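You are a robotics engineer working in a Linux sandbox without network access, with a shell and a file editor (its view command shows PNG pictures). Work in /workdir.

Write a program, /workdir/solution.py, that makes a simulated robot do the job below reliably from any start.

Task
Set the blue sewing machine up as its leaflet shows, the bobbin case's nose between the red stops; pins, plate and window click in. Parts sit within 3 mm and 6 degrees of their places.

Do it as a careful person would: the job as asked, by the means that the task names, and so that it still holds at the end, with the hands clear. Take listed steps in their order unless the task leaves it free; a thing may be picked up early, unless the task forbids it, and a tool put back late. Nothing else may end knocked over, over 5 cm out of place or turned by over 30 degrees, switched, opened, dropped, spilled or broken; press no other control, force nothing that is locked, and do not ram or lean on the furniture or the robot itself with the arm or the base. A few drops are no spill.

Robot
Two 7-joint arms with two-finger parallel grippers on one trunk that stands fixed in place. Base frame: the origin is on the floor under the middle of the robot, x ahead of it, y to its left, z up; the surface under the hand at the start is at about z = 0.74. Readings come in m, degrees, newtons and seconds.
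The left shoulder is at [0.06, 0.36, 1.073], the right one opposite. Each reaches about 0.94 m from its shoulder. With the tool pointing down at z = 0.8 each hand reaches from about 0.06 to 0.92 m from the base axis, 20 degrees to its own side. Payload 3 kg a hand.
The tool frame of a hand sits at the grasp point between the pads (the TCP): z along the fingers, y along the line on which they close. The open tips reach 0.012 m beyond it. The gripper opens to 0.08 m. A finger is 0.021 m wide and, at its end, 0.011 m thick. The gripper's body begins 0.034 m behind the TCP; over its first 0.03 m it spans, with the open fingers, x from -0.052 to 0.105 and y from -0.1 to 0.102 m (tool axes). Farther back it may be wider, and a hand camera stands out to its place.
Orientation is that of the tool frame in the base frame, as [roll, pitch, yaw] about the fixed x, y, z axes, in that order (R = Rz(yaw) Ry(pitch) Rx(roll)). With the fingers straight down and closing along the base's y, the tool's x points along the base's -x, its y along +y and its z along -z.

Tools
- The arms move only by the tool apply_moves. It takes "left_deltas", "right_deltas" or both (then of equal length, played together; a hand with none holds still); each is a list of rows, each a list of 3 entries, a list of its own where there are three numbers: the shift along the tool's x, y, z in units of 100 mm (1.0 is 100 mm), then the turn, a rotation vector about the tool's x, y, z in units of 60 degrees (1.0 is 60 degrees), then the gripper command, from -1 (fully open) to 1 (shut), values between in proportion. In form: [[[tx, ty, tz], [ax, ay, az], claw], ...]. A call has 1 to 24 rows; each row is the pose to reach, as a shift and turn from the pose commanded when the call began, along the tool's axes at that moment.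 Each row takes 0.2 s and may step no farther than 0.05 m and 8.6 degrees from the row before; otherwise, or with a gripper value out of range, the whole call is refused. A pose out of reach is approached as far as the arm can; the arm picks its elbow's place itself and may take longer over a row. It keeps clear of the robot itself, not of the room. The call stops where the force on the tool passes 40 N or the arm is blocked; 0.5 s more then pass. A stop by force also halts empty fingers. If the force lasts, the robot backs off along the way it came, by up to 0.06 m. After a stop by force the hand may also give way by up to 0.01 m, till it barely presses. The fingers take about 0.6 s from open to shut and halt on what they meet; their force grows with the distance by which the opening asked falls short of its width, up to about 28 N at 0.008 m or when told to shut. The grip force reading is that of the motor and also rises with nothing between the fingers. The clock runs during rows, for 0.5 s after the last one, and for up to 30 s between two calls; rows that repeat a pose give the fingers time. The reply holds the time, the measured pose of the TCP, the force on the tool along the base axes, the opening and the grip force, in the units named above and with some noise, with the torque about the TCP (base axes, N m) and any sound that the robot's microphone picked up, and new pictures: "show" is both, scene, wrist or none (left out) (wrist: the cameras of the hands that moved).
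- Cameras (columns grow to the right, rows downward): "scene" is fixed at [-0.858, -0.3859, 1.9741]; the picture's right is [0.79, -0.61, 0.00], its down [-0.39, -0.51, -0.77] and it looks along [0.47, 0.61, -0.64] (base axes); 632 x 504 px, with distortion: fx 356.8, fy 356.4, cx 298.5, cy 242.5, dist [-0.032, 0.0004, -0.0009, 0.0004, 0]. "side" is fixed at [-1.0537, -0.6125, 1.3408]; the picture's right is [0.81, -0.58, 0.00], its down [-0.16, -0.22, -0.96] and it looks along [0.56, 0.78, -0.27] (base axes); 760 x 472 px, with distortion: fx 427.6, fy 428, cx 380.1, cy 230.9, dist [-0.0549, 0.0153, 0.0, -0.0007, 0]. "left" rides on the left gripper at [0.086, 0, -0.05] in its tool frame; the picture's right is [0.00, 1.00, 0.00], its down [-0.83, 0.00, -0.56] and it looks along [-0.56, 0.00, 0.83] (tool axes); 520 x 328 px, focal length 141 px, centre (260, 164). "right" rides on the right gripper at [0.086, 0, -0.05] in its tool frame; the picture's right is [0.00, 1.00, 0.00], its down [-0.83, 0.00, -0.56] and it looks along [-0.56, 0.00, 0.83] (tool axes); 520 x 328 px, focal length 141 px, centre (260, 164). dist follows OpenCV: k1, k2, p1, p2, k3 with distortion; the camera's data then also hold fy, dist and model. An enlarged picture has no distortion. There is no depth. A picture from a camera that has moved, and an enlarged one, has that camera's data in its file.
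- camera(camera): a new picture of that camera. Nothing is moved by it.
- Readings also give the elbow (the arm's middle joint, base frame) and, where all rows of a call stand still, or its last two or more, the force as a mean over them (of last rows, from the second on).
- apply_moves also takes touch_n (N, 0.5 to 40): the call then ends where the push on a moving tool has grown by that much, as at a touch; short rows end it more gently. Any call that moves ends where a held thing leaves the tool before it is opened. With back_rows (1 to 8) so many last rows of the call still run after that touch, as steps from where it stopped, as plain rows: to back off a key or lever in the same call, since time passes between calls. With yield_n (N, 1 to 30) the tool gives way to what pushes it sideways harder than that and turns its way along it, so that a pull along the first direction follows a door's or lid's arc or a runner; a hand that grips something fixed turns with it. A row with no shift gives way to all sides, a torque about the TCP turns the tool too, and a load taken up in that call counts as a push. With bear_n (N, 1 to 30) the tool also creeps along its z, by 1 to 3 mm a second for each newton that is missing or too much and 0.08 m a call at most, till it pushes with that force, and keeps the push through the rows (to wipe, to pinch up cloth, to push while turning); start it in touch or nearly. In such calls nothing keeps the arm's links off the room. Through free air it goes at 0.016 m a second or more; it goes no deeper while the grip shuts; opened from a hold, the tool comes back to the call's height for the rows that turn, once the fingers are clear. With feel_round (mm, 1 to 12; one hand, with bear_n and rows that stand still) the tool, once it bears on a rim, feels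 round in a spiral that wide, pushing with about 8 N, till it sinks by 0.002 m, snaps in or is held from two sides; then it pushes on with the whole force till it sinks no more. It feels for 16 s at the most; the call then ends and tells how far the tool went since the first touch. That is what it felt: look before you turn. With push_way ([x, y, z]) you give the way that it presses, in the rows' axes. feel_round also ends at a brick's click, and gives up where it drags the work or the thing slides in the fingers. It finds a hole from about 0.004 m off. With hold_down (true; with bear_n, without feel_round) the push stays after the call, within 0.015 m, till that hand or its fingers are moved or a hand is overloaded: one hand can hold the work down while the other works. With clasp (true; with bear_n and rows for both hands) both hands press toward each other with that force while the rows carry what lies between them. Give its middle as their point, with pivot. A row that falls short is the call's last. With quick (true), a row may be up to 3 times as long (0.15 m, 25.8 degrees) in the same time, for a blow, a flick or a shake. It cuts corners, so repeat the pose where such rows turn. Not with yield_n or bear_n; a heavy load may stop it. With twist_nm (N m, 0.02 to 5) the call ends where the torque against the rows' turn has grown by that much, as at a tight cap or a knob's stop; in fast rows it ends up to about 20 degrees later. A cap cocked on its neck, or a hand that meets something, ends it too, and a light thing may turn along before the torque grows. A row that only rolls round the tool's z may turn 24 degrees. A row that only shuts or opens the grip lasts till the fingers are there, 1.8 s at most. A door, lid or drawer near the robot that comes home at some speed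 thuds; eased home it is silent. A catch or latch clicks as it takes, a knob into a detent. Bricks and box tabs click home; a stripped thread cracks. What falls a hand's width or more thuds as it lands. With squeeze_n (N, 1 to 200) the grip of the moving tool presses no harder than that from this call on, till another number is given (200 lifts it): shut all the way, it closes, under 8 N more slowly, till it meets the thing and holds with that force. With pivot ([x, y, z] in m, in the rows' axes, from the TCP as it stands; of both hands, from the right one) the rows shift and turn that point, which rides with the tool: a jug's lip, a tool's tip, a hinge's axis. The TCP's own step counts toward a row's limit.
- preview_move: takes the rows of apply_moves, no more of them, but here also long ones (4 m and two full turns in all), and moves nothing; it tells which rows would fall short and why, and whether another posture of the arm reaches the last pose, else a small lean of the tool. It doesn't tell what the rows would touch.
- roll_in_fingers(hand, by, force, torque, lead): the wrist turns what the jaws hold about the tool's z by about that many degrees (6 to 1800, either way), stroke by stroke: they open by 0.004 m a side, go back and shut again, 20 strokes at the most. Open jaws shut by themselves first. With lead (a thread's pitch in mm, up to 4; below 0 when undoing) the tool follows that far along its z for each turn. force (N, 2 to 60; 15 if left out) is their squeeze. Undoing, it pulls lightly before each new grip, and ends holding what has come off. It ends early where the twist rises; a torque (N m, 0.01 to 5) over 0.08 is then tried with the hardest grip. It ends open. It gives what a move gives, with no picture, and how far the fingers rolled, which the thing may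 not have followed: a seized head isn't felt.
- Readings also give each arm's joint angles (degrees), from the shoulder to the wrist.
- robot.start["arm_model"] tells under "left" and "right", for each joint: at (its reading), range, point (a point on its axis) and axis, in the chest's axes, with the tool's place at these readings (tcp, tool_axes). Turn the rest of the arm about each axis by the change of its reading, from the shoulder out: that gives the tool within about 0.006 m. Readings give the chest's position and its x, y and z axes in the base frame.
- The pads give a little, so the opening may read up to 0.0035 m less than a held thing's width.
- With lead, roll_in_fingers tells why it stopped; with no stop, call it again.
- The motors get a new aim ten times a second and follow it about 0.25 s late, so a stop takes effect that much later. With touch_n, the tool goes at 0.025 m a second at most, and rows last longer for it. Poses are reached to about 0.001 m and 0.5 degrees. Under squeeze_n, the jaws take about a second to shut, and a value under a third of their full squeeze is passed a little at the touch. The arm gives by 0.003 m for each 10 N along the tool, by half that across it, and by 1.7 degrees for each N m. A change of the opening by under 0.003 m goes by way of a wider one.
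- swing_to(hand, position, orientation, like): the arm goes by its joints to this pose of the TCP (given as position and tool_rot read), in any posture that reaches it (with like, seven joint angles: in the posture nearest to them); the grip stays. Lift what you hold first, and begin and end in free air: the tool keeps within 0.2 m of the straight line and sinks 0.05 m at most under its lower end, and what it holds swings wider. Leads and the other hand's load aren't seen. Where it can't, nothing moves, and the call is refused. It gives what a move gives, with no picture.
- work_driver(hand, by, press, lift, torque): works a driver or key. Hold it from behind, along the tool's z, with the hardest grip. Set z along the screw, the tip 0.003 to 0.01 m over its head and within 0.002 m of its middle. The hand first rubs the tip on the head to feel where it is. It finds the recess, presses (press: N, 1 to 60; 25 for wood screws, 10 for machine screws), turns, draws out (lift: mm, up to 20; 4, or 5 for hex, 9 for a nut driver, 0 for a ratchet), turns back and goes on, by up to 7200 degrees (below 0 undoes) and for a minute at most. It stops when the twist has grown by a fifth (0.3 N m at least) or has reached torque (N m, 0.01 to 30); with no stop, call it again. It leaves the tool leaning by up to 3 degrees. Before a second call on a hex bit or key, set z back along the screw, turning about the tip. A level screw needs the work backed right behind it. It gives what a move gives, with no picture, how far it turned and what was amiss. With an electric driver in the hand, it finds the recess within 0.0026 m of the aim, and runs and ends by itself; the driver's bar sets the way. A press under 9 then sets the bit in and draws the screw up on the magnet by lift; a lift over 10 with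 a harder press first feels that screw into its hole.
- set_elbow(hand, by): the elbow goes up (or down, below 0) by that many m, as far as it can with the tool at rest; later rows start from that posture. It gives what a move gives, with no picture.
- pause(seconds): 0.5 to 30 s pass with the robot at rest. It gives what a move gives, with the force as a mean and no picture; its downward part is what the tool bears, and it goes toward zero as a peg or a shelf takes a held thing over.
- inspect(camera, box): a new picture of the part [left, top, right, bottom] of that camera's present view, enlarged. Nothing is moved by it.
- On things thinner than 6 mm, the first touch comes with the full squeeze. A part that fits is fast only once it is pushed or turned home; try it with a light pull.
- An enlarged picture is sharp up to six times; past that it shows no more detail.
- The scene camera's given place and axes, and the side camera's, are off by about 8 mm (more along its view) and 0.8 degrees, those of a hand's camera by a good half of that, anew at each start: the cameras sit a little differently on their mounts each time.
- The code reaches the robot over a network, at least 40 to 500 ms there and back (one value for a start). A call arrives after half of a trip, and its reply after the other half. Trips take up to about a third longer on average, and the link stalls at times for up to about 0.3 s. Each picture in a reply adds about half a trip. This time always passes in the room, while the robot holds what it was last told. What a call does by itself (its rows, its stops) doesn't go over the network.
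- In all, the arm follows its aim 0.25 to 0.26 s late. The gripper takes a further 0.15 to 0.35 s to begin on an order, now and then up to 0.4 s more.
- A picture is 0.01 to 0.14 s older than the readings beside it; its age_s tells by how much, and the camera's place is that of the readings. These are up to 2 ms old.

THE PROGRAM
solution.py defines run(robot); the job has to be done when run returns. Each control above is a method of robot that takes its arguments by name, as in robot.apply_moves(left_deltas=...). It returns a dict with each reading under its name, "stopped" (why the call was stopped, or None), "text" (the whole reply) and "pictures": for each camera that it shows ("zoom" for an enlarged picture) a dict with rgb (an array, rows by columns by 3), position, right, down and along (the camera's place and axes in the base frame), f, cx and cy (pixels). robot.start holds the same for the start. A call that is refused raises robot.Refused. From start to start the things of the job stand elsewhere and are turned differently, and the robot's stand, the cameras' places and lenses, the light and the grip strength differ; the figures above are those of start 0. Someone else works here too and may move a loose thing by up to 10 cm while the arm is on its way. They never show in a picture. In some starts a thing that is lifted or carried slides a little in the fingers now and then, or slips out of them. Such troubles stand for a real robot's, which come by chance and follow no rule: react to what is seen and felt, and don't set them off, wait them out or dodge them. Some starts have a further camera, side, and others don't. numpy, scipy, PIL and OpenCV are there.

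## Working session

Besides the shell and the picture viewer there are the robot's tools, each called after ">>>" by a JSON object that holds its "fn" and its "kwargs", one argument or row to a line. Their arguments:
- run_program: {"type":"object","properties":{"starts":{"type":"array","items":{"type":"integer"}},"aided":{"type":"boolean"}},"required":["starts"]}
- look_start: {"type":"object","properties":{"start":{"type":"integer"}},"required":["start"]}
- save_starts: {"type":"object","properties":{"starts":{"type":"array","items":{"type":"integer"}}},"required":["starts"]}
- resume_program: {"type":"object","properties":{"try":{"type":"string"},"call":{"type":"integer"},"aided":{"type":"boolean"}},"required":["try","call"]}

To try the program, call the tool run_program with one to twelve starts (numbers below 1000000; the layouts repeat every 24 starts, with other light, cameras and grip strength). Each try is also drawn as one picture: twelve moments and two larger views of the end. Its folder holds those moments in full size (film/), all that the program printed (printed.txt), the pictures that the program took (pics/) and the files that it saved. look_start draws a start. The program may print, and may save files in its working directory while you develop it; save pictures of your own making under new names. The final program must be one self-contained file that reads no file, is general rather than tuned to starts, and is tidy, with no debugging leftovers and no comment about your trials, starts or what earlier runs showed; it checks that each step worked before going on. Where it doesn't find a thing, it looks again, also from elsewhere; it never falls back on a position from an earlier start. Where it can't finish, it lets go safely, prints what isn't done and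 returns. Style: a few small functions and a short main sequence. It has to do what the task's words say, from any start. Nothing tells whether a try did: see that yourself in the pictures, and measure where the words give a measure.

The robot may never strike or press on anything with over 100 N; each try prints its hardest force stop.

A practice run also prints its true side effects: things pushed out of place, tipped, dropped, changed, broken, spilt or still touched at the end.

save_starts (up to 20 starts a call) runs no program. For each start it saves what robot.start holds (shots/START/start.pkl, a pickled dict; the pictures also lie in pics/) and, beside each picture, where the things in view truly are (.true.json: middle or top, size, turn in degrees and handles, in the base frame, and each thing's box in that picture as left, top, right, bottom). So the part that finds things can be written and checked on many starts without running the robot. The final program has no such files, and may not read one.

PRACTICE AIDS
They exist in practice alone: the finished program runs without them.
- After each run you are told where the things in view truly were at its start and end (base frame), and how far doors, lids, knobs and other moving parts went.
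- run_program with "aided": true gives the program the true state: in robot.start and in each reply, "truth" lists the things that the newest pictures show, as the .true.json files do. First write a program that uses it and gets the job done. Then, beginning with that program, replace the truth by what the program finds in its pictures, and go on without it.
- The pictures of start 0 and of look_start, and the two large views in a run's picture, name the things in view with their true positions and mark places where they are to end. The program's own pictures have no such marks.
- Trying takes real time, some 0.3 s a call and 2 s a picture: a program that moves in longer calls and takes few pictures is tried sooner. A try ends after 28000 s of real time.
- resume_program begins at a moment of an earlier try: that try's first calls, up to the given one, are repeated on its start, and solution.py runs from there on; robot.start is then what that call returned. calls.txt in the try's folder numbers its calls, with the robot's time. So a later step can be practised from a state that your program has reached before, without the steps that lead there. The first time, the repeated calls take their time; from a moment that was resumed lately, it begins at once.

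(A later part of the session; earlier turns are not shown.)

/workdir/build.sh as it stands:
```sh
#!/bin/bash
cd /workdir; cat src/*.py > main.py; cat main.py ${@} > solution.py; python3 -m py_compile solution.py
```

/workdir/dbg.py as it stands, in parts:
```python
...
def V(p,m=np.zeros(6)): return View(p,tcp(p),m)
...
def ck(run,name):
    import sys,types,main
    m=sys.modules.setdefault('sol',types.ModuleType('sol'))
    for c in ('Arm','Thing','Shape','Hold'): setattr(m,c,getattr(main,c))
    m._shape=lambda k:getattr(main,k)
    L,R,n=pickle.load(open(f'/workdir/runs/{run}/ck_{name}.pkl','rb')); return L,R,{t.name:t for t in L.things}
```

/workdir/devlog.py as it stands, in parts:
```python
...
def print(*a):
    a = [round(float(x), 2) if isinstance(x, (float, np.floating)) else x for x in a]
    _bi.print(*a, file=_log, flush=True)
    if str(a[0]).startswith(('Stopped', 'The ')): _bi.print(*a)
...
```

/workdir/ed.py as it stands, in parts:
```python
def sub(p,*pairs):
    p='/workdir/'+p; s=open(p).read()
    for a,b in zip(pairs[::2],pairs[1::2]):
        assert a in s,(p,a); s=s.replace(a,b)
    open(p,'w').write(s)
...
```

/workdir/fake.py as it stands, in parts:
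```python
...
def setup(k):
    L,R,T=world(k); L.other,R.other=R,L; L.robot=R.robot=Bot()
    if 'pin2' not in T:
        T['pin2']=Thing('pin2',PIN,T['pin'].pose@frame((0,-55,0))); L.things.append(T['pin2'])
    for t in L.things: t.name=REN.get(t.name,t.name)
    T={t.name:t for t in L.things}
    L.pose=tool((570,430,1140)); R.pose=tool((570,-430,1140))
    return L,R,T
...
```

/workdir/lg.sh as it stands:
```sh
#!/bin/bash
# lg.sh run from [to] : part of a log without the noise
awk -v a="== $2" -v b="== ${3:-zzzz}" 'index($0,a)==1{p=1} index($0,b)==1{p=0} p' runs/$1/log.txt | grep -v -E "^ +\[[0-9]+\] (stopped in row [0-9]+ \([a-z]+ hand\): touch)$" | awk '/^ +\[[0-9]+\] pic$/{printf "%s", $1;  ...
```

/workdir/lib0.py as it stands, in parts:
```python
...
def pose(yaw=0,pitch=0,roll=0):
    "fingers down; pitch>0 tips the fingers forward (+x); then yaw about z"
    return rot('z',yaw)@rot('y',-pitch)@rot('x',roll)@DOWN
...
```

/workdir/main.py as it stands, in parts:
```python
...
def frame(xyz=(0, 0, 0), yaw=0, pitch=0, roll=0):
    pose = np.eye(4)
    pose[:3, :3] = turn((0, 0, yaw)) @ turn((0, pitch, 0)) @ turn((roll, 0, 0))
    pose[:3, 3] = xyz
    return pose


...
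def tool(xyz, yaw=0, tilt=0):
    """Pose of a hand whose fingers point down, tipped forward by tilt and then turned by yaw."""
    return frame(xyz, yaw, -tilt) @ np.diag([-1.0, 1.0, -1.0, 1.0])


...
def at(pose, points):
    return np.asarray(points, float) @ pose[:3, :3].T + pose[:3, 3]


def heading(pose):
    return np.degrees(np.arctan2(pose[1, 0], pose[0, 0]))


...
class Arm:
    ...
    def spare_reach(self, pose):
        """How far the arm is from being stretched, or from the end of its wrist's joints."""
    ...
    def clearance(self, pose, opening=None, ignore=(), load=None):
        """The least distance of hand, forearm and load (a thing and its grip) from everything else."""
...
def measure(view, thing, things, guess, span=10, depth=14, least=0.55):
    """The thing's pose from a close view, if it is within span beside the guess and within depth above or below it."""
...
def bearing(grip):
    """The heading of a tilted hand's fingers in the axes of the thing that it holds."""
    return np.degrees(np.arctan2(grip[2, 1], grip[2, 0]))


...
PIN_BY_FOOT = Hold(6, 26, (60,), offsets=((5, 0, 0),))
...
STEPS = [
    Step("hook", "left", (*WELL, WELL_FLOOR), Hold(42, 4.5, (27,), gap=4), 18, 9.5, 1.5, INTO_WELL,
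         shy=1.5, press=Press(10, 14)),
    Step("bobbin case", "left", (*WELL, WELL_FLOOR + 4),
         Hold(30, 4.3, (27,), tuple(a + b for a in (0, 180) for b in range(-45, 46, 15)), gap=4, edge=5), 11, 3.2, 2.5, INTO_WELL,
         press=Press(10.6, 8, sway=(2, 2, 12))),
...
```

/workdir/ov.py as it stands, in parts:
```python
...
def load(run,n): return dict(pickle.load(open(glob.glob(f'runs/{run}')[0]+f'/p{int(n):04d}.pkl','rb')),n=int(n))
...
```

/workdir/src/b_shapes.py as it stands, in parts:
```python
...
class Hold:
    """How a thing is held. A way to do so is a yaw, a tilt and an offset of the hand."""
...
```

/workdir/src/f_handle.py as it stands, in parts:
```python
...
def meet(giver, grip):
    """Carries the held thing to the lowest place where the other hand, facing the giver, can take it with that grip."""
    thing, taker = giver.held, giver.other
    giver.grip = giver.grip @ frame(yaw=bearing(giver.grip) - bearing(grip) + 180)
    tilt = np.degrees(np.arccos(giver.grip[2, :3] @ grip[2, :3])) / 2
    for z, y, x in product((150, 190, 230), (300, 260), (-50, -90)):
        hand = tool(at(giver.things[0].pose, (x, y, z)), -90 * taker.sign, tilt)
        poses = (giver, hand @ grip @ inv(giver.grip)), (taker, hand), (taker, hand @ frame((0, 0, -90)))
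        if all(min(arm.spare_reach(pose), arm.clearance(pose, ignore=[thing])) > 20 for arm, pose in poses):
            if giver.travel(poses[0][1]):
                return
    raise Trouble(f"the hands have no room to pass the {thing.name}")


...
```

```bash
cd /workdir && cat > t50.py <<'P'
from fake import *
for k in (14,3,19):
  L,R,T=setup(k); M=T['machine'].pose; p=T['right pin']
  for st in STEPS[:6]: T[st.name].pose=M@frame(st.seat)
  for gt in (75,40) if k==14 else (40,):
    grip=PIN_BY_FOOT.grip(330,60,(5,0,0)); g=Hold(6,80,(gt,)).grip(0,gt); g=g@frame(yaw=bearing(g)-bearing(grip)+180); L.held,L.grip=p,g
    tilt=(gt+60)/2; print('--',k,gt)
    for z,y,x in product((150,190,230,270),(300,340),(-50,)):
        hand=tool(at(M,(x,y,z)),90,tilt)
        poses=(L,hand@grip@inv(g)),(R,hand),(R,hand@frame((0,0,-90)))
        print((x,y,z),[(round(a.spare_reach(P)),round(a.clearance(P,ignore=[p]))) for a,P in poses])
P
python3 t50.py
```

```text
-- 14 75
(-50, 300, 150) [(117, 99), (66, 2), (101, -33)]
(-50, 340, 150) [(141, 99), (61, 10), (85, -27)]
(-50, 300, 190) [(129, 99), (76, 5), (112, -19)]
(-50, 340, 190) [(153, 99), (69, 16), (96, -6)]
(-50, 300, 230) [(142, 99), (86, 10), (124, 10)]
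(-50, 340, 230) [(166, 99), (79, 40), (108, 26)]
(-50, 300, 270) [(155, 99), (97, 44), (137, 36)]
(-50, 340, 270) [(180, 99), (90, 66), (120, 42)]
-- 14 40
(-50, 300, 150) [(166, 99), (130, 17), (157, -9)]
(-50, 340, 150) [(178, 99), (128, 24), (150, 10)]
(-50, 300, 190) [(179, 99), (141, 18), (170, 15)]
(-50, 340, 190) [(191, 99), (135, 52), (162, 41)]
(-50, 300, 230) [(188, 99), (153, 42), (175, 42)]
(-50, 340, 230) [(195, 99), (136, 56), (161, 42)]
(-50, 300, 270) [(181, 99), (152, 42), (168, 56)]
(-50, 340, 270) [(189, 99), (134, 56), (155, 56)]
-- 3 40
(-50, 300, 150) [(184, 99), (107, 17), (123, -9)]
(-50, 340, 150) [(202, 99), (110, 24), (122, 10)]
(-50, 300, 190) [(199, 99), (117, 18), (136, 15)]
(-50, 340, 190) [(217, 99), (120, 52), (134, 41)]
(-50, 300, 230) [(215, 99), (128, 42), (149, 42)]
(-50, 340, 230) [(222, 99), (124, 56), (147, 42)]
(-50, 300, 270) [(230, 99), (141, 42), (164, 56)]
(-50, 340, 270) [(221, 99), (123, 56), (155, 56)]
-- 19 40
(-50, 300, 150) [(135, 77), (115, 17), (151, -9)]
(-50, 340, 150) [(145, 78), (110, 24), (140, 10)]
(-50, 300, 190) [(149, 99), (128, 18), (165, 15)]
(-50, 340, 190) [(159, 99), (122, 52), (154, 41)]
(-50, 300, 230) [(164, 99), (141, 42), (181, 42)]
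(-50, 340, 230) [(174, 99), (134, 56), (169, 42)]
(-50, 300, 270) [(179, 99), (155, 42), (196, 56)]
(-50, 340, 270) [(190, 99), (148, 56), (184, 56)]
```

```bash
cd /workdir && python3 - <<'P'
from ed import *
sub('src/f_handle.py','product((150, 190, 230), (300, 260), (-50, -90))','product((150, 190, 230, 270), (340, 380, 300), (-50, -90))')
P
./build.sh; OMP_NUM_THREADS=1 ONLY="right pin,left pin" python3 fake.py 3 14; ./build.sh devlog.py d1.py
```

```text
-- 3 cpu 6
right pin len  899 high  598 zmax 266 xmin  -50 l255/30:11
left pin  len  803 high  544 zmax 263 xmin  -98 l240/40:12
-- 14 cpu 26
right pin len  847 high  663 zmax 264 xmin  -50 l325/75:5
left pin  len  874 high  553 zmax 263 xmin -104 l345/40:5
```

>>> {"fn": "run_program", "kwargs": {
  "starts": [66,60,54,62]
}}

```text
start 66: the program ran to its end; ended at 92 s after 86 calls; force stops 0; side effects: none; picture: runs/045_start66/film.png
truly, at the start (base frame, m): rotary hook middle [0.562, -0.002, 0.746], turned -48.0 degrees; bobbin case middle [0.565, 0.091, 0.746], turned 111.0 degrees; wound bobbin middle [0.596, 0.178, 0.746], turned 0.0 degrees; bare bobbin middle [0.604, 0.324, 0.746], turned 42.0 degrees; flat-bed attachment middle [0.784, 0.282, 0.766], turned -96.0 degrees; spool felt middle [0.683, 0.097, 0.755], turned -94.0 degrees; spool felt middle [0.679, 0.027, 0.755], turned -94.0 degrees; sewing cone middle [0.536, 0.266, 0.788], turned -58.0 degrees; thread spool middle [0.809, -0.136, 0.768], turned 70.0 degrees; spool holder middle [0.546, 0.176, 0.746], turned 124.0 degrees; hook plate middle [0.692, 0.231, 0.755], turned -94.0 degrees; bobbin window middle [0.687, 0.151, 0.758], turned -94.0 degrees; spool pin middle [0.775, 0.068, 0.793], turned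 -87.0 degrees; spool pin middle [0.778, 0.013, 0.793], turned -87.0 degrees; blue sewing machine stitch dial middle [0.665, -0.362, 0.875], turned to 0.0 degrees (shut 0.0, open 240.0); blue sewing machine handwheel middle [0.708, -0.424, 0.925], turned to 0.0 degrees (shut 0.0, open 360.0)
truly, at the end (base frame, m): rotary hook middle [0.562, -0.002, 0.746], turned -48.0 degrees; bobbin case middle [0.565, 0.091, 0.746], turned 111.0 degrees; wound bobbin middle [0.596, 0.178, 0.746], turned 0.0 degrees; bare bobbin middle [0.604, 0.324, 0.746], turned 42.0 degrees; flat-bed attachment middle [0.784, 0.282, 0.766], turned -96.0 degrees; spool felt middle [0.683, 0.097, 0.755], turned -94.0 degrees; spool felt middle [0.679, 0.027, 0.755], turned -94.0 degrees; sewing cone middle [0.536, 0.266, 0.788], turned -58.0 degrees; thread spool middle [0.809, -0.136, 0.768], turned 70.0 degrees; spool holder middle [0.546, 0.176, 0.746], turned 124.0 degrees; hook plate middle [0.692, 0.231, 0.755], turned -94.0 degrees; bobbin window middle [0.687, 0.151, 0.758], turned -94.0 degrees; spool pin middle [0.775, 0.068, 0.793], turned -87.0 degrees; spool pin middle [0.778, 0.013, 0.793], turned -87.0 degrees; blue sewing machine handwheel middle [0.708, -0.424, 0.925], turned to 0.0 degrees (shut 0.0, open 360.0); blue sewing machine stitch dial middle [0.665, -0.362, 0.875], turned to 0.0 degrees (shut 0.0, open 240.0)
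truly, parts that move: blue sewing machine stitch dial turns from 0 (shut) to 240 (open) degrees: 0 at the start, 0 to 0 on the way, 0 at the end; blue sewing machine handwheel turns from 0 (shut) to 360 (open) degrees: 0 at the start, 0 to 0 on the way, 0 at the end
Stopped: the hook was not found. Not fitted: hook, bobbin case, wound bobbin, plate, window, attachment, right pin, left pin, left felt, right felt, spool, cone, bare bobbin, spool holder.

start 60: the program ran to its end; ended at 97 s after 77 calls; force stops 0; side effects: none; picture: runs/045_start60/film.png
truly, at the start (base frame, m): rotary hook middle [0.615, 0.059, 0.746], turned 81.0 degrees; bobbin case middle [0.76, 0.032, 0.746], turned -90.0 degrees; wound bobbin middle [0.645, 0.207, 0.746], turned -124.0 degrees; bare bobbin middle [0.622, 0.288, 0.746], turned -91.0 degrees; flat-bed attachment middle [0.854, 0.296, 0.766], turned 108.0 degrees; spool felt middle [0.745, 0.184, 0.755], turned -91.0 degrees; spool felt middle [0.744, 0.114, 0.755], turned -91.0 degrees; sewing cone middle [0.637, 0.406, 0.788], turned 50.0 degrees; thread spool middle [0.857, -0.095, 0.768], turned 92.0 degrees; spool holder middle [0.58, 0.147, 0.746], turned 147.0 degrees; hook plate middle [0.746, 0.319, 0.755], turned -91.0 degrees; bobbin window middle [0.745, 0.239, 0.758], turned -91.0 degrees; spool pin middle [0.862, 0.144, 0.793], turned -101.0 degrees; spool pin middle [0.852, 0.09, 0.793], turned -101.0 degrees; blue sewing machine stitch dial middle [0.715, -0.312, 0.875], turned to 0.0 degrees (shut 0.0, open 240.0); blue sewing machine handwheel middle [0.758, -0.374, 0.925], turned to 0.0 degrees (shut 0.0, open 360.0)
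truly, at the end (base frame, m): rotary hook middle [0.615, 0.059, 0.746], turned 81.0 degrees; bobbin case middle [0.76, 0.032, 0.746], turned -90.0 degrees; wound bobbin middle [0.645, 0.207, 0.746], turned -124.0 degrees; bare bobbin middle [0.622, 0.288, 0.746], turned -91.0 degrees; flat-bed attachment middle [0.854, 0.296, 0.766], turned 108.0 degrees; spool felt middle [0.745, 0.184, 0.755], turned -91.0 degrees; spool felt middle [0.744, 0.114, 0.755], turned -91.0 degrees; sewing cone middle [0.637, 0.406, 0.788], turned 50.0 degrees; thread spool middle [0.857, -0.095, 0.768], turned 92.0 degrees; spool holder middle [0.58, 0.147, 0.746], turned 147.0 degrees; hook plate middle [0.746, 0.319, 0.755], turned -91.0 degrees; bobbin window middle [0.745, 0.239, 0.758], turned -91.0 degrees; spool pin middle [0.862, 0.144, 0.793], turned -101.0 degrees; spool pin middle [0.852, 0.09, 0.793], turned -101.0 degrees; blue sewing machine handwheel middle [0.758, -0.374, 0.925], turned to 0.0 degrees (shut 0.0, open 360.0); blue sewing machine stitch dial middle [0.715, -0.312, 0.875], turned to 0.0 degrees (shut 0.0, open 240.0)
truly, parts that move: blue sewing machine stitch dial turns from 0 (shut) to 240 (open) degrees: 0 at the start, 0 to 0 on the way, 0 at the end; blue sewing machine handwheel turns from 0 (shut) to 360 (open) degrees: 0 at the start, 0 to 0 on the way, 0 at the end
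Stopped: the hook was not found. Not fitted: hook, bobbin case, wound bobbin, plate, window, attachment, right pin, left pin, left felt, right felt, spool, cone, bare bobbin, spool holder.

start 54: the program ran to its end; ended at 380 s after 213 calls; force stops 0; side effects: none; picture: runs/045_start54/film.png
truly, at the start (base frame, m): rotary hook middle [0.678, 0.138, 0.746], turned 24.0 degrees; bobbin case middle [0.648, 0.215, 0.746], turned -49.0 degrees; wound bobbin middle [0.623, 0.148, 0.746], turned -103.0 degrees; bare bobbin middle [0.605, 0.349, 0.746], turned -150.0 degrees; flat-bed attachment middle [0.905, 0.338, 0.766], turned -73.0 degrees; spool felt middle [0.778, 0.231, 0.755], turned -98.0 degrees; spool felt middle [0.768, 0.161, 0.755], turned -98.0 degrees; sewing cone middle [0.666, 0.432, 0.788], turned 137.0 degrees; thread spool middle [0.697, 0.058, 0.768], turned 110.0 degrees; spool holder middle [0.638, 0.053, 0.746], turned 178.0 degrees; hook plate middle [0.798, 0.364, 0.755], turned -98.0 degrees; bobbin window middle [0.786, 0.285, 0.758], turned -98.0 degrees; spool pin middle [0.894, 0.191, 0.793], turned -100.0 degrees; spool pin middle [0.884, 0.137, 0.793], turned -100.0 degrees; blue sewing machine stitch dial middle [0.765, -0.262, 0.875], turned to 0.0 degrees (shut 0.0, open 240.0); blue sewing machine handwheel middle [0.808, -0.324, 0.925], turned to 0.0 degrees (shut 0.0, open 360.0)
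truly, at the end (base frame, m): rotary hook middle [0.74, -0.046, 0.793], turned 84.0 degrees; bobbin case middle [0.745, -0.047, 0.797], turned -88.0 degrees; wound bobbin middle [0.74, -0.046, 0.8], turned -111.0 degrees; bare bobbin middle [0.605, 0.349, 0.746], turned -150.0 degrees; flat-bed attachment middle [0.905, 0.338, 0.766], turned -73.0 degrees; spool felt middle [0.778, 0.231, 0.755], turned -98.0 degrees; spool felt middle [0.768, 0.161, 0.755], turned -98.0 degrees; sewing cone middle [0.666, 0.432, 0.788], turned 137.0 degrees; thread spool middle [0.697, 0.058, 0.768], turned 110.0 degrees; spool holder middle [0.638, 0.053, 0.746], turned 178.0 degrees; hook plate middle [0.74, -0.048, 0.808], turned -90.0 degrees; bobbin window middle [0.786, 0.285, 0.758], turned -98.0 degrees; spool pin middle [0.894, 0.191, 0.793], turned -100.0 degrees; spool pin middle [0.884, 0.137, 0.793], turned -100.0 degrees; blue sewing machine handwheel middle [0.808, -0.324, 0.925], turned to -0.0 degrees (shut 0.0, open 360.0); blue sewing machine stitch dial middle [0.765, -0.262, 0.875], turned to 0.0 degrees (shut 0.0, open 240.0)
truly, parts that move: blue sewing machine stitch dial turns from 0 (shut) to 240 (open) degrees: 0 at the start, 0 to 0 on the way, 0 at the end; blue sewing machine handwheel turns from 0 (shut) to 360 (open) degrees: 0 at the start, 0 to 0 on the way, -0 at the end
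Stopped: the plate could not be fitted. Not fitted: plate, window, attachment, right pin, left pin, left felt, right felt, spool, cone, bare bobbin, spool holder.

start 62: the program ran to its end; ended at 675 s after 398 calls; force stops 0; side effects: none; picture: runs/045_start62/film.png
truly, at the start (base frame, m): rotary hook middle [0.737, -0.026, 0.746], turned -128.0 degrees; bobbin case middle [0.635, 0.047, 0.746], turned -93.0 degrees; wound bobbin middle [0.564, 0.065, 0.746], turned -81.0 degrees; bare bobbin middle [0.68, 0.254, 0.746], turned 4.0 degrees; flat-bed attachment middle [0.857, 0.265, 0.766], turned -80.0 degrees; spool felt middle [0.751, 0.138, 0.755], turned -92.0 degrees; spool felt middle [0.748, 0.069, 0.755], turned -92.0 degrees; sewing cone middle [0.649, 0.343, 0.788], turned 11.0 degrees; thread spool middle [0.848, 0.135, 0.768], turned 87.0 degrees; spool holder middle [0.579, 0.135, 0.746], turned -27.0 degrees; hook plate middle [0.757, 0.273, 0.755], turned -92.0 degrees; bobbin window middle [0.753, 0.193, 0.758], turned -92.0 degrees; spool pin middle [0.895, 0.022, 0.793], turned -102.0 degrees; spool pin middle [0.883, -0.031, 0.793], turned -102.0 degrees; blue sewing machine stitch dial middle [0.715, -0.362, 0.875], turned to 0.0 degrees (shut 0.0, open 240.0); blue sewing machine handwheel middle [0.758, -0.424, 0.925], turned to 0.0 degrees (shut 0.0, open 360.0)
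truly, at the end (base frame, m): rotary hook middle [0.69, -0.145, 0.793], turned -8.0 degrees; bobbin case middle [0.696, -0.144, 0.797], turned -89.0 degrees; wound bobbin middle [0.691, -0.145, 0.8], turned -78.0 degrees; bare bobbin middle [0.68, 0.254, 0.746], turned 4.0 degrees; flat-bed attachment middle [0.636, -0.176, 0.786], turned 90.0 degrees; spool felt middle [0.751, 0.138, 0.755], turned -92.0 degrees; spool felt middle [0.748, 0.069, 0.755], turned -92.0 degrees; sewing cone middle [0.649, 0.343, 0.788], turned 11.0 degrees; thread spool middle [0.848, 0.135, 0.768], turned 87.0 degrees; spool holder middle [0.579, 0.135, 0.746], turned -27.0 degrees; hook plate middle [0.69, -0.145, 0.81], turned -90.0 degrees; bobbin window middle [0.69, -0.145, 0.815], turned -91.0 degrees; spool pin middle [0.76, -0.31, 1.01], turned 75.0 degrees; spool pin middle [0.883, -0.031, 0.793], turned -102.0 degrees; blue sewing machine handwheel middle [0.758, -0.424, 0.925], turned to -0.0 degrees (shut 0.0, open 360.0); blue sewing machine stitch dial middle [0.715, -0.362, 0.875], turned to 0.0 degrees (shut 0.0, open 240.0)
truly, parts that move: blue sewing machine stitch dial turns from 0 (shut) to 240 (open) degrees: 0 at the start, 0 to 0 on the way, 0 at the end; blue sewing machine handwheel turns from 0 (shut) to 360 (open) degrees: 0 at the start, 0 to 0 on the way, -0 at the end
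Stopped: the left pin was not found. Not fitted: left pin, left felt, right felt, spool, cone, bare bobbin, spool holder.
```

```bash
cd /workdir && for s in 66 60; do grep -v " pic$" runs/045_start$s/log.txt | cut -c1-150 | head -24; done; ./sm.sh 045_start54 | cut -c1-900; ./sm.sh 045_start62 | cut -c1-400
```

```text
  mount 7 of 7 0.1
  mount 7 of 7 0.1
right 7 [ 3.45 -2.37 -7.5   0.38  0.56  0.08] [ 657.94 -249.94  740.  ] 0.06
spot felt 0.91[ 28. 347.  15.] 0.90[ 18. 274.  15.] 0.90[ 22. 343.  15.]
  mount 7 of 7 0.15
  mount 7 of 7 0.16
left 7 [ 2.63  2.08 -6.62  0.02 -0.05  0.49] [683.23  96.61 753.  ] 8.72
spot left felt 0.91[ 27. 347.  15.] 0.91[ 26. 347.  15.] 0.90[ 26. 347.  15.]
spot right felt 0.90[ 22. 277.  15.] 0.88[ 21. 277.  15.] 0.41[ 17. 278.  15.]
spot plate 0.97[ 35. 481.  16.] 0.94[ 35. 482.  16.] 0.56[ 25. 482.  16.]
spot cone 0.94[-121.  516.   48.] 0.54[-126.  517.   48.] 0.53[-125.  512.   48.]
spot attachment 0.91[126. 532.  26.] 0.58[128. 556.  26.] 0.57[113. 534.  26.]
spot pin block 0.79[119. 291.  11.] 0.40[ 18. 373.  11.]
spot bobbin case 0.87[-88. 343.   6.] 0.84[-87. 343.   6.] 0.64[-89. 351.   6.]
spot spool 0.68[-104.  251.   28.] 0.65[155. 112.  28.] 0.64[151. 114.  28.]
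spot window 0.88[ 30. 402.  18.] 0.82[ 29. 402.  18.] 0.71[ 27. 405.  18.]
spot wound bobbin 0.77[-61. 428.   6.]
spot hook 0.49[-108.  429.    6.]
spot hook 0.49[-108.  429.    6.]
spot hook 0.49[-108.  429.    6.] 0.40[277. 323.   6.]
Stopped: the hook was not found. Not fitted: hook, bobbin case, wound bobbin, plate, window, attachment, right pin, left pin, left felt, right felt, s
== end: call 86, clock 92, cpu 19
  mount 5 of 5 0.08
  mount 5 of 5 0.08
right 5 [ 0.14 -0.46 -0.46 -0.42 -0.29  0.06] [ 708.   -200.33  740.  ] 0.08
spot felt 0.92[ 35. 308.  15.] 0.92[ 36. 377.  15.] 0.91[ 33. 376.  15.]
  mount 6 of 6 0.16
  mount 6 of 6 0.17
left 6 [ 4.33  2.35 -5.36  0.29  0.08 -1.01] [744.22 114.85 753.  ] 1.36
spot left felt 0.92[ 35. 384.  15.] 0.92[ 35. 315.  15.] 0.90[ 39. 384.  15.]
spot right felt 0.92[ 35. 315.  15.] 0.87[ 36. 313.  15.] 0.45[ 30. 315.  15.]
spot plate 0.94[ 40. 519.  16.] 0.84[ 39. 521.  16.] 0.55[ 30. 521.  16.]
spot cone 0.95[-71. 607.  48.] 0.78[-74. 603.  48.] 0.56[-67. 609.  48.]
spot attachment 0.89[147. 497.  26.] 0.49[ 11. 504.  26.] 0.48[141. 510.  26.]
spot pin block 0.73[149. 317.  11.]
spot bobbin case 0.92[ 47. 234.   6.] 0.87[ 48. 232.   6.]
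spot spool 0.55[-97. 262.  28.] 0.54[ 36. 446.  28.] 0.49[-101.  254.   28.]
spot window 0.91[ 39. 441.  18.] 0.78[ 40. 439.  18.] 0.75[ 36. 444.  18.]
spot wound bobbin 0.73[-61. 408.   6.]
spot hook 0.49[-129.  347.    6.] 0.49[-121.  349.    6.] 0.41[-126.  354.    6.]
spot hook 0.49[-129.  347.    6.] 0.49[-121.  349.    6.] 0.41[-126.  354.    6.]
spot hook 0.49[-129.  347.    6.] 0.49[-121.  349.    6.] 0.41[-126.  354.    6.]
Stopped: the hook was not found. Not fitted: hook, bobbin case, wound bobbin, plate, window, attachment, right pin, left pin, left felt, right felt, s
== end: call 77, clock 97, cpu 18
-- 045_start54
hook       51 m(1.3,-0.3,0;-0;0.84) h(0.1>0.1;0,0,0) L(-0.8,1.4,7.5) L(-0.3,-0.3,8.1) P(0) 
bbin case  79 m(0.8,-0.7,0;-0.5;0.93) h(0.5>0.4;0,0,0) L(0.3,-0.2,4.5) P(-0.2) m(0.1,-0.1,0;-1.5;0.74) 
nd bobbin 107 m(1.5,0.1,0;0;0.86) !!the fingers missed the wound bobbin. s6.] 0.46[-119. 362. 10.]L m(1.4,0.1,0;0;0.9) m(-0.1,0.4,0;0;0.86) h(-0.1>-0.1;0,0,0) L(0.5,0.7,5.2) P(-0.1) 
plate     150 m(0.7,0.1,0;-0.1;0.95) h(0.2>0.2;0,0,0) L(-0,-0.6,6.4) P(4.7) P(0.6) P(0.5) !!the plate is not home. m(-1.4,-2.5,0;-0.1;0.7) !!neither hand can get at the plate. m(-0.6,-2.2,0;-0.1;0.71) !!the left hand has no clear way to [743. -48. 850.]. m(-1,-1.8,0;-0.3;0.68) !!neither hand can get at the plate. m(-0.7,-2.1,0;-0.2;0.68) !!the left hand has no clear way to [743. -47. 850.]. m(-0.8,-2,0;-0.3;0.7) !!the plate could not be fitted. Not fitted: plate, window, at 
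end       213 
-- 045_start62
hook       48 m(0.3,0.8,0;-0;0.68) h(0.2>0.2;0,0,0) L(-0.3,-0,9.1) P(0.1) 
bbin case  74 m(-0.3,0.3,0;-0;0.96) h(0.5>0.4;0,0,0) L(-0.1,0.9,3) P(-0.2) m(0.3,0.3,0;-1.5;0.72) 
nd bobbin 100 m(0.1,0.6,0;0;0.87) h(0.3>0.3;0,0,0) L(0.2,0.1,4.8) P(-0.5) 
plate     125 m(0.3,-0.1,0;-0.1;0.97) h(0.4>0.4;0,0,0) L(-0.1,-0.5,5.1) SNAP P(-0.5) 
window    146 m(-0.7,0.3,0;-1;0.94) h(0.1>0.1;0,0,0) L(-0.2,-0.1,1.7) SNAP P(-0.1) 
ttachment 171 m(-0.1,0.8,0;-0;0.73) h(0.6>0.6;0,0,0) L(0.2,-0,6.3) P(0.1) 
push      197 
right pin 197 m(-0.8,1,0;-0;0.83) h(0.5>0.5;0,0,0) h(0.6>0.6;0,0,0) L(0.3,-0.2,17) SNAP L(0.5,-0.3,1.9) 
left pin  234 m(9,9,9;9;0.55) !!the left pin is not where it should be. s11.] 0.51[170. 247. 11.] s11.] 0.46[169. 248. 11.] s11.] 0.45[169. 247. 11.] sspot pin block sspot pin block sspot pin block s0.42[ 50. 538. 19.] sspot pin block sspot pin block sspot pin block sspot pin block sspot pin block s0.46[ 45. 548. 19.] sspot pin block s0.45[ 34. -303. 11.] m(9,9,9;9;0.62) s4.]L 0.51[232. 205. 4.]L 
end       398 
```

```bash
cd /workdir && cat ov.py dbg.py; ./lg.sh 045_start54 plate end | head -40;  ./lg.sh 045_start62 "right pin" end | head -32; grep "spot pin block" runs/045_start62/log.txt | head -1
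```

```text
"ov.py run:n:thing ... : crops with the noted pose (green) and, for held things, the best fit (magenta)"
import sys
from dbg import *
import main
SH=dict(PARTS,**{'left pin':PIN,'right pin':PIN})
def load(run,n): return dict(pickle.load(open(glob.glob(f'runs/{run}')[0]+f'/p{int(n):04d}.pkl','rb')),n=int(n))
def pads_of(p):
    half=1000*p['rep'][p['cam']+'_gripper_width']/2+.5
    return [Thing("", Shape([box(-9, 9, half, half + 15, -34, 12), box(-9, 9, -half - 15, -half, -34, 12)]), tcp(p))]
def paint(v,items,label,scale=1.0):
    im=np.clip(v.rgb*min(2,150/np.percentile(v.rgb,90)),0,255).astype(np.uint8)[...,::-1]
    im=cv2.resize(im,None,fx=scale,fy=scale,interpolation=cv2.INTER_CUBIC)
    for (shape,pose,oth),c in zip(items,((0,255,0),(255,0,255),(0,255,255))):
        for u,w in (v.project(at(pose,outline(v,shape,pose,oth)[:,:3]))+.5)*scale-.5:
            if abs(u)<1e4 and abs(w)<1e4: cv2.circle(im,(int(u*16),int(w*16)),12,c,-1,cv2.LINE_AA,4)
    im=im[::-1,::-1]; h,w=im.shape[:2]; im=im[:,int(w*.13):int(w*.87)].copy(); cv2.putText(im,label,(3,14),0,.5,(0,255,255),1); return im
if __name__=='__main__':
    ims=[]
    for a in sys.argv[1:]:
        run,n,*name=a.split(':'); p=load(run.replace('_','_start'),n); v=V(p,p['mount']); name=(name or [p['held']])[0]; items=[]
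        if name:
            name=[k for k in SH if k.startswith(name) or k.endswith(name)][0]; sh,pose=SH[name],p['things'][name]
            if pose is None: pass
            elif p['held']==name: o=pads_of(p); items=[(sh,pose,o),(sh,best_fit(v,sh,pose,tcp(p),o),o)]
            else: items=[(sh,pose,())]
        ims.append(cv2.resize(paint(v,items,a),(385,328)))
    tile(ims,min(4,len(ims)))
"dev helpers"
import pickle,cv2,numpy as np
from main import *
def metre_mount(f):
    m=np.load(f); return np.r_[m[:3]*1000,np.degrees(m[3:])]
def draw(view,items,scale=2,flip=True,label=None):
    im=np.clip(view.rgb,0,255).astype(np.uint8)[...,::-1]
    im=cv2.resize(im,None,fx=scale,fy=scale,interpolation=cv2.INTER_CUBIC)
    for shape,pose in items:
        e=outline(view,shape,pose)
        for u,v in (view.project(at(pose,e[:,:3]))+.5)*scale-.5:
            if abs(u)<1e4 and abs(v)<1e4: cv2.circle(im,(int(u*16),int(v*16)),12,(0,255,0),-1,cv2.LINE_AA,4)
    if flip: im=im[::-1,::-1].copy()
    if label: cv2.putText(im,label,(3,14),0,.5,(0,255,255),1)
    return im
def tile(ims,cols,out='v/a.png'):
    ims=list(ims)
    while len(ims)%cols: ims.append(ims[0]*0)
    cv2.imwrite(out,np.vstack([np.hstack(ims[i:i+cols]) for i in range(0,len(ims),cols)]))
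def load_pic(run,n):
    import json,glob
    f=glob.glob(f'{run}/pics/{n:03d}_*.json')[0]
    d=json.load(open(f)); d['rgb']=cv2.imread(f[:-5]+'.png')[...,::-1]
    return d
import glob
np.set_printoptions(suppress=True,linewidth=170,precision=2)
LAY=pickle.load(open('/workdir/layouts.pkl','rb'))
def pics(run):
    return [dict(pickle.load(open(f,'rb')),n=int(f[-8:-4])) for f in sorted(glob.glob(run+'/p[0-9]*.pkl'))]
def tcp(p):
    k=p['cam']; r,pp,y=p['rep'][k+'_tool_rot']; return frame(1000*np.array(p['rep'][k+'_position']),y,pp,r)
def V(p,m=np.zeros(6)): return View(p,tcp(p),m)
def state(name):
    import sys,types,main
    m=sys.modules.setdefault('sol',types.ModuleType('sol'))
    for c in ('Arm','Thing','Shape','Hold'): setattr(m,c,getattr(main,c))
    m._shape=lambda k:getattr(main,k)
    return pickle.load(open(f'/workdir/ck/{name}.pkl','rb'))
def ck(run,name):
    import sys,types,main
    m=sys.modules.setdefault('sol',types.ModuleType('sol'))
    for c in ('Arm','Thing','Shape','Hold'): setattr(m,c,getattr(main,c))
    m._shape=lambda k:getattr(main,k)
    L,R,n=pickle.load(open(f'/workdir/runs/{run}/ck_{name}.pkl','rb')); return L,R,{t.name:t for t in L.things}
== plate: call 150, clock 237, cpu 26
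  left way (180, 27, (0, -28, 0)) 3.9 (0, 27, (0, -28, 0)) 12
[153]  measure plate [0.65 0.11 0.  ] -0.1 0.95
  width 25.9
[162]  held 25.8 agree 0.25 0.25 shift 0 [0. 0. 0.] [-0. -0.  0.]
  lowered [-0.01 -0.58  6.4 ]
  pressed [ 0.17 -0.71  4.74] 0
  pressed [0.47 0.29 0.64] 0
  pressed [ 0.87 -0.31  0.54] 0
Trying again: the plate is not home.
[185]  measure plate [-1.36 -2.48  0.  ] -0.1 0.7
Trying again: neither hand can get at the plate.
[190]  measure plate [-0.62 -2.22  0.  ] -0.1 0.71
   [191] left hand would fall short: row 3 (row 3: the arm would meet the other arm; short by 0.154 m and 7.0 degrees; no clear posture reaches the last pose from here)
   [192] left hand would fall short: row 2, 3 (row 2: the arm would meet the other arm; short by 0.18 m and 10.0 degrees; no clear posture reaches the last pose from here
   [193] left hand would fall short: row 2, 3, 4 (row 2: the arm would meet the other arm; short by 0.122 m and 6.0 degrees; no clear posture reaches the last pose from h
Trying again: the left hand has no clear way to [743. -48. 850.].
[198]  measure plate [-0.96 -1.83  0.  ] -0.3 0.68
Trying again: neither hand can get at the plate.
[203]  measure plate [-0.71 -2.06  0.  ] -0.2 0.68
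   [204] left hand would fall short: row 3 (row 3: the arm would meet the other arm; short by 0.156 m and 8.0 degrees; no clear posture reaches the last pose from here)
   [205] left hand would fall short: row 2, 3 (row 2: the arm would meet the other arm; short by 0.179 m and 10.0 degrees; no clear posture reaches the last pose from her
   [206] left hand would fall short: row 2, 3, 4 (row 2: the arm would meet the other arm; short by 0.147 m and 8.0 degrees; no clear posture reaches the last pose from h
Trying again: the left hand has no clear way to [743. -47. 850.].
[211]  measure plate [-0.81 -1.99  0.  ] -0.3 0.7
Stopped: the plate could not be fitted. Not fitted: plate, window, attachment, right pin, left pin, left felt, right felt, spool, cone, bare bobbin, spool holder.
== right pin: call 197, clock 312, cpu 36
  left way (165, 40, (0, 0, 0)) 5.3 (165, 40, (0, 0, 0)) 5.3
[200]  measure right pin [-0.81  1.    0.  ] -0.0 0.83
  width 4.9
[209]  held 4.9 agree 0.53 0.53 shift 0 [0. 0. 0.] [ 0. -0. -0.]
  width 5.3
[224]  held 5.3 agree 0.6 0.6 shift 0 [0. 0. 0.] [0. 0. 0.]
  lowered [ 0.29 -0.24 16.96]
   [231] the right tool went since the first touch: [-0.0001, -0.0001, -0.0047] / heard: snap / stopped in row 3 (right hand): it sank and bears again, or is held from tw
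  lowered [ 0.49 -0.34  1.86]
== left pin: call 234, clock 384, cpu 40
  left way (143, np.float64(70.79971780812762), (np.float64(2.4753580452891377), np.float64(0.0), np.float64(0.0))) 5.1 (143, np.float64(70.79971780812762), (np.float64(2
[240]  measure left pin 9 9 9 9 0.55
Trying again: the left pin is not where it should be.
[245]spot pin block 0.88[181. 245.  11.] 0.51[170. 247.  11.]
[250]spot pin block 0.87[182. 245.  11.] 0.46[169. 248.  11.]
[255]spot pin block 0.87[181. 245.  11.] 0.45[169. 247.  11.]
[258]spot pin block
[263]spot pin block
[268]spot pin block
[273]spot pin block 0.42[ 50. 538.  24.] 0.42[ 50. 538.  19.]
[278]spot pin block
[281]spot pin block
[286]spot pin block
[291]spot pin block
[294]spot pin block
[299]spot pin block 0.46[ 43. 550.  24.] 0.46[ 45. 548.  19.]
[304]spot pin block
[307]spot pin block 0.45[  34. -303.   11.]
[312]  measure left pin 9 9 9 9 0.62
[317]spot left pin 0.56[227. 259.   4.]L 0.51[232. 205.   4.]L
[320]  measure left pin 9 9 9 9 0.62
spot pin block 0.75[181. 245.  11.]
```

```bash
cd /workdir && head -8 runs/045_start54/log.txt | grep -v pic; grep -E "^right|^left" runs/045_start54/log.txt; python3 ov.py 045_54:162:plate 045_54:185:plate 045_62:240:"left pin" 045_62:312:"left pin"; ls runs/045_start54 | grep -v pkl
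```

```text
  mount 4 of 4 0.09
  mount 4 of 4 0.09
right 4 [-0.51  3.59  3.79  0.01  0.19  0.17] [ 757.93 -150.38  740.  ] 0.06
right 4 [-0.51  3.59  3.79  0.01  0.19  0.17] [ 757.93 -150.38  740.  ] 0.06
left 7 [ 1.25 -0.79 -7.33  0.25  0.14 -0.37] [777.85 230.49 753.  ] 0.54
calls.txt
film
film.png
log.txt
pics
printed.txt
solution.py
```

View /workdir/v/a.png

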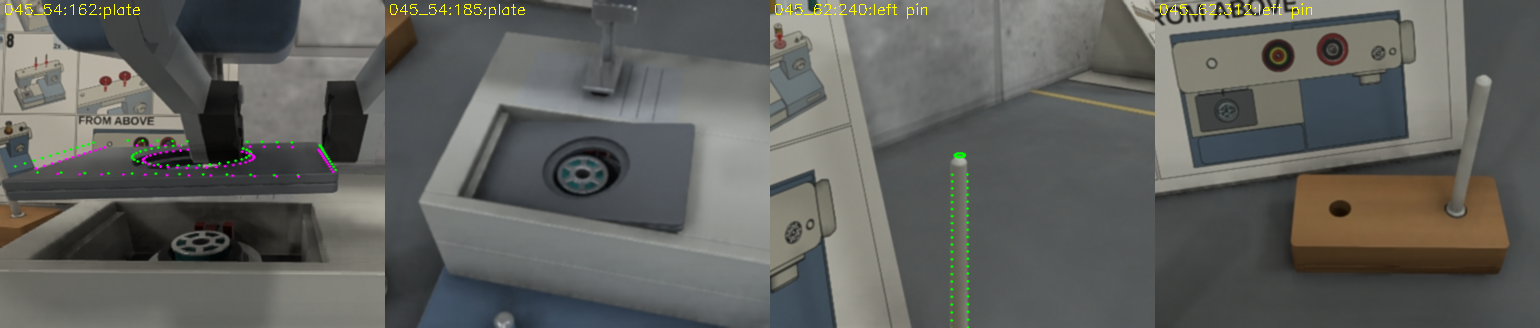

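```bash
cd /workdir && cat > t51.py <<'P'
from ov import *
L,R,T=ck('045_start62','leftpin')
p=load('045_start62',312); v=V(p,p['mount']); b=T['pin block']; print(p['cam'],b.pose[:3,3],heading(b.pose))
pin=T['left pin']; print(pin.pose[:3,3],T['right pin'].pose[:3,3])
for y in (-27.5,27.5):
    g=b.pose@frame((0,y,6)); print(g[:3,3]); measure(v,pin,L.things,g,6,0,0.0)
P
python3 t51.py; grep -h -A12 "^== plate" runs/03[79]*/log.txt runs/04[05]*/log.txt | grep -E "lowered|pressed|== " | awk '/==/{printf "\n"; next}{printf "%s", $0}' | tr -s ' '; sed -n '168,178p' runs/045_start54/calls.txt | cut -c1-200
```

```text
left [888.96  -5.27 740.  ] 168.199050800913
[883.34 -32.18 746.  ] [ 760.05 -310.12  962.  ]
[894.59  21.65 746.  ]
  measure left pin [-1.38  1.17  0.  ] -0.0 0.05
[883.34 -32.18 746.  ]
  measure left pin [-0.42  0.86  0.  ] -0.0 0.87


 lowered [-0.82 -0.03 5.9 ] pressed [-0.2 1.05 -0.56] 1

 lowered [ 0.02 -0.17 4.4 ] pressed [ 0.36 0. -0.36] 1

 lowered [-0.17 -0.72 6. ] pressed [ 0.25 -1.41 4.54] 0 pressed [ 1.05 0.39 -0.26] 1
 lowered [-0.43 -0.33 4.99] pressed [ 0.78 0.17 -0.36] 1

 lowered [ 0.69 -0.15 5. ] pressed [ 1.12 0.84 -0.56] 1

 lowered [-1.6 0.64 4.6 ] lowered [-0.8 0.34 5.4 ] pressed [-1.22 0.64 -0.56] 1

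 lowered [ 0.02 -0.65 4.7 ] pressed [ 0.16 -1.38 -0.56] 1

 lowered [-0.01 -0.58 6.4 ] pressed [ 0.17 -0.71 4.74] 0 pressed [0.47 0.29 0.64] 0 pressed [ 0.87 -0.31 0.54] 0
 lowered [-0.08 -0.51 5.1 ] pressed [-0.38 -0.3 -0.46] 1
168 267.8 s preview_move
169 269.5 s apply_moves
170 271.0 s apply_moves
171 274.5 s apply_moves
172 279.9 s apply_moves
173 281.0 s apply_moves
174 282.0 s apply_moves
175 285.3 s apply_moves
176 290.6 s apply_moves
177 291.8 s apply_moves
178 292.9 s apply_moves
```

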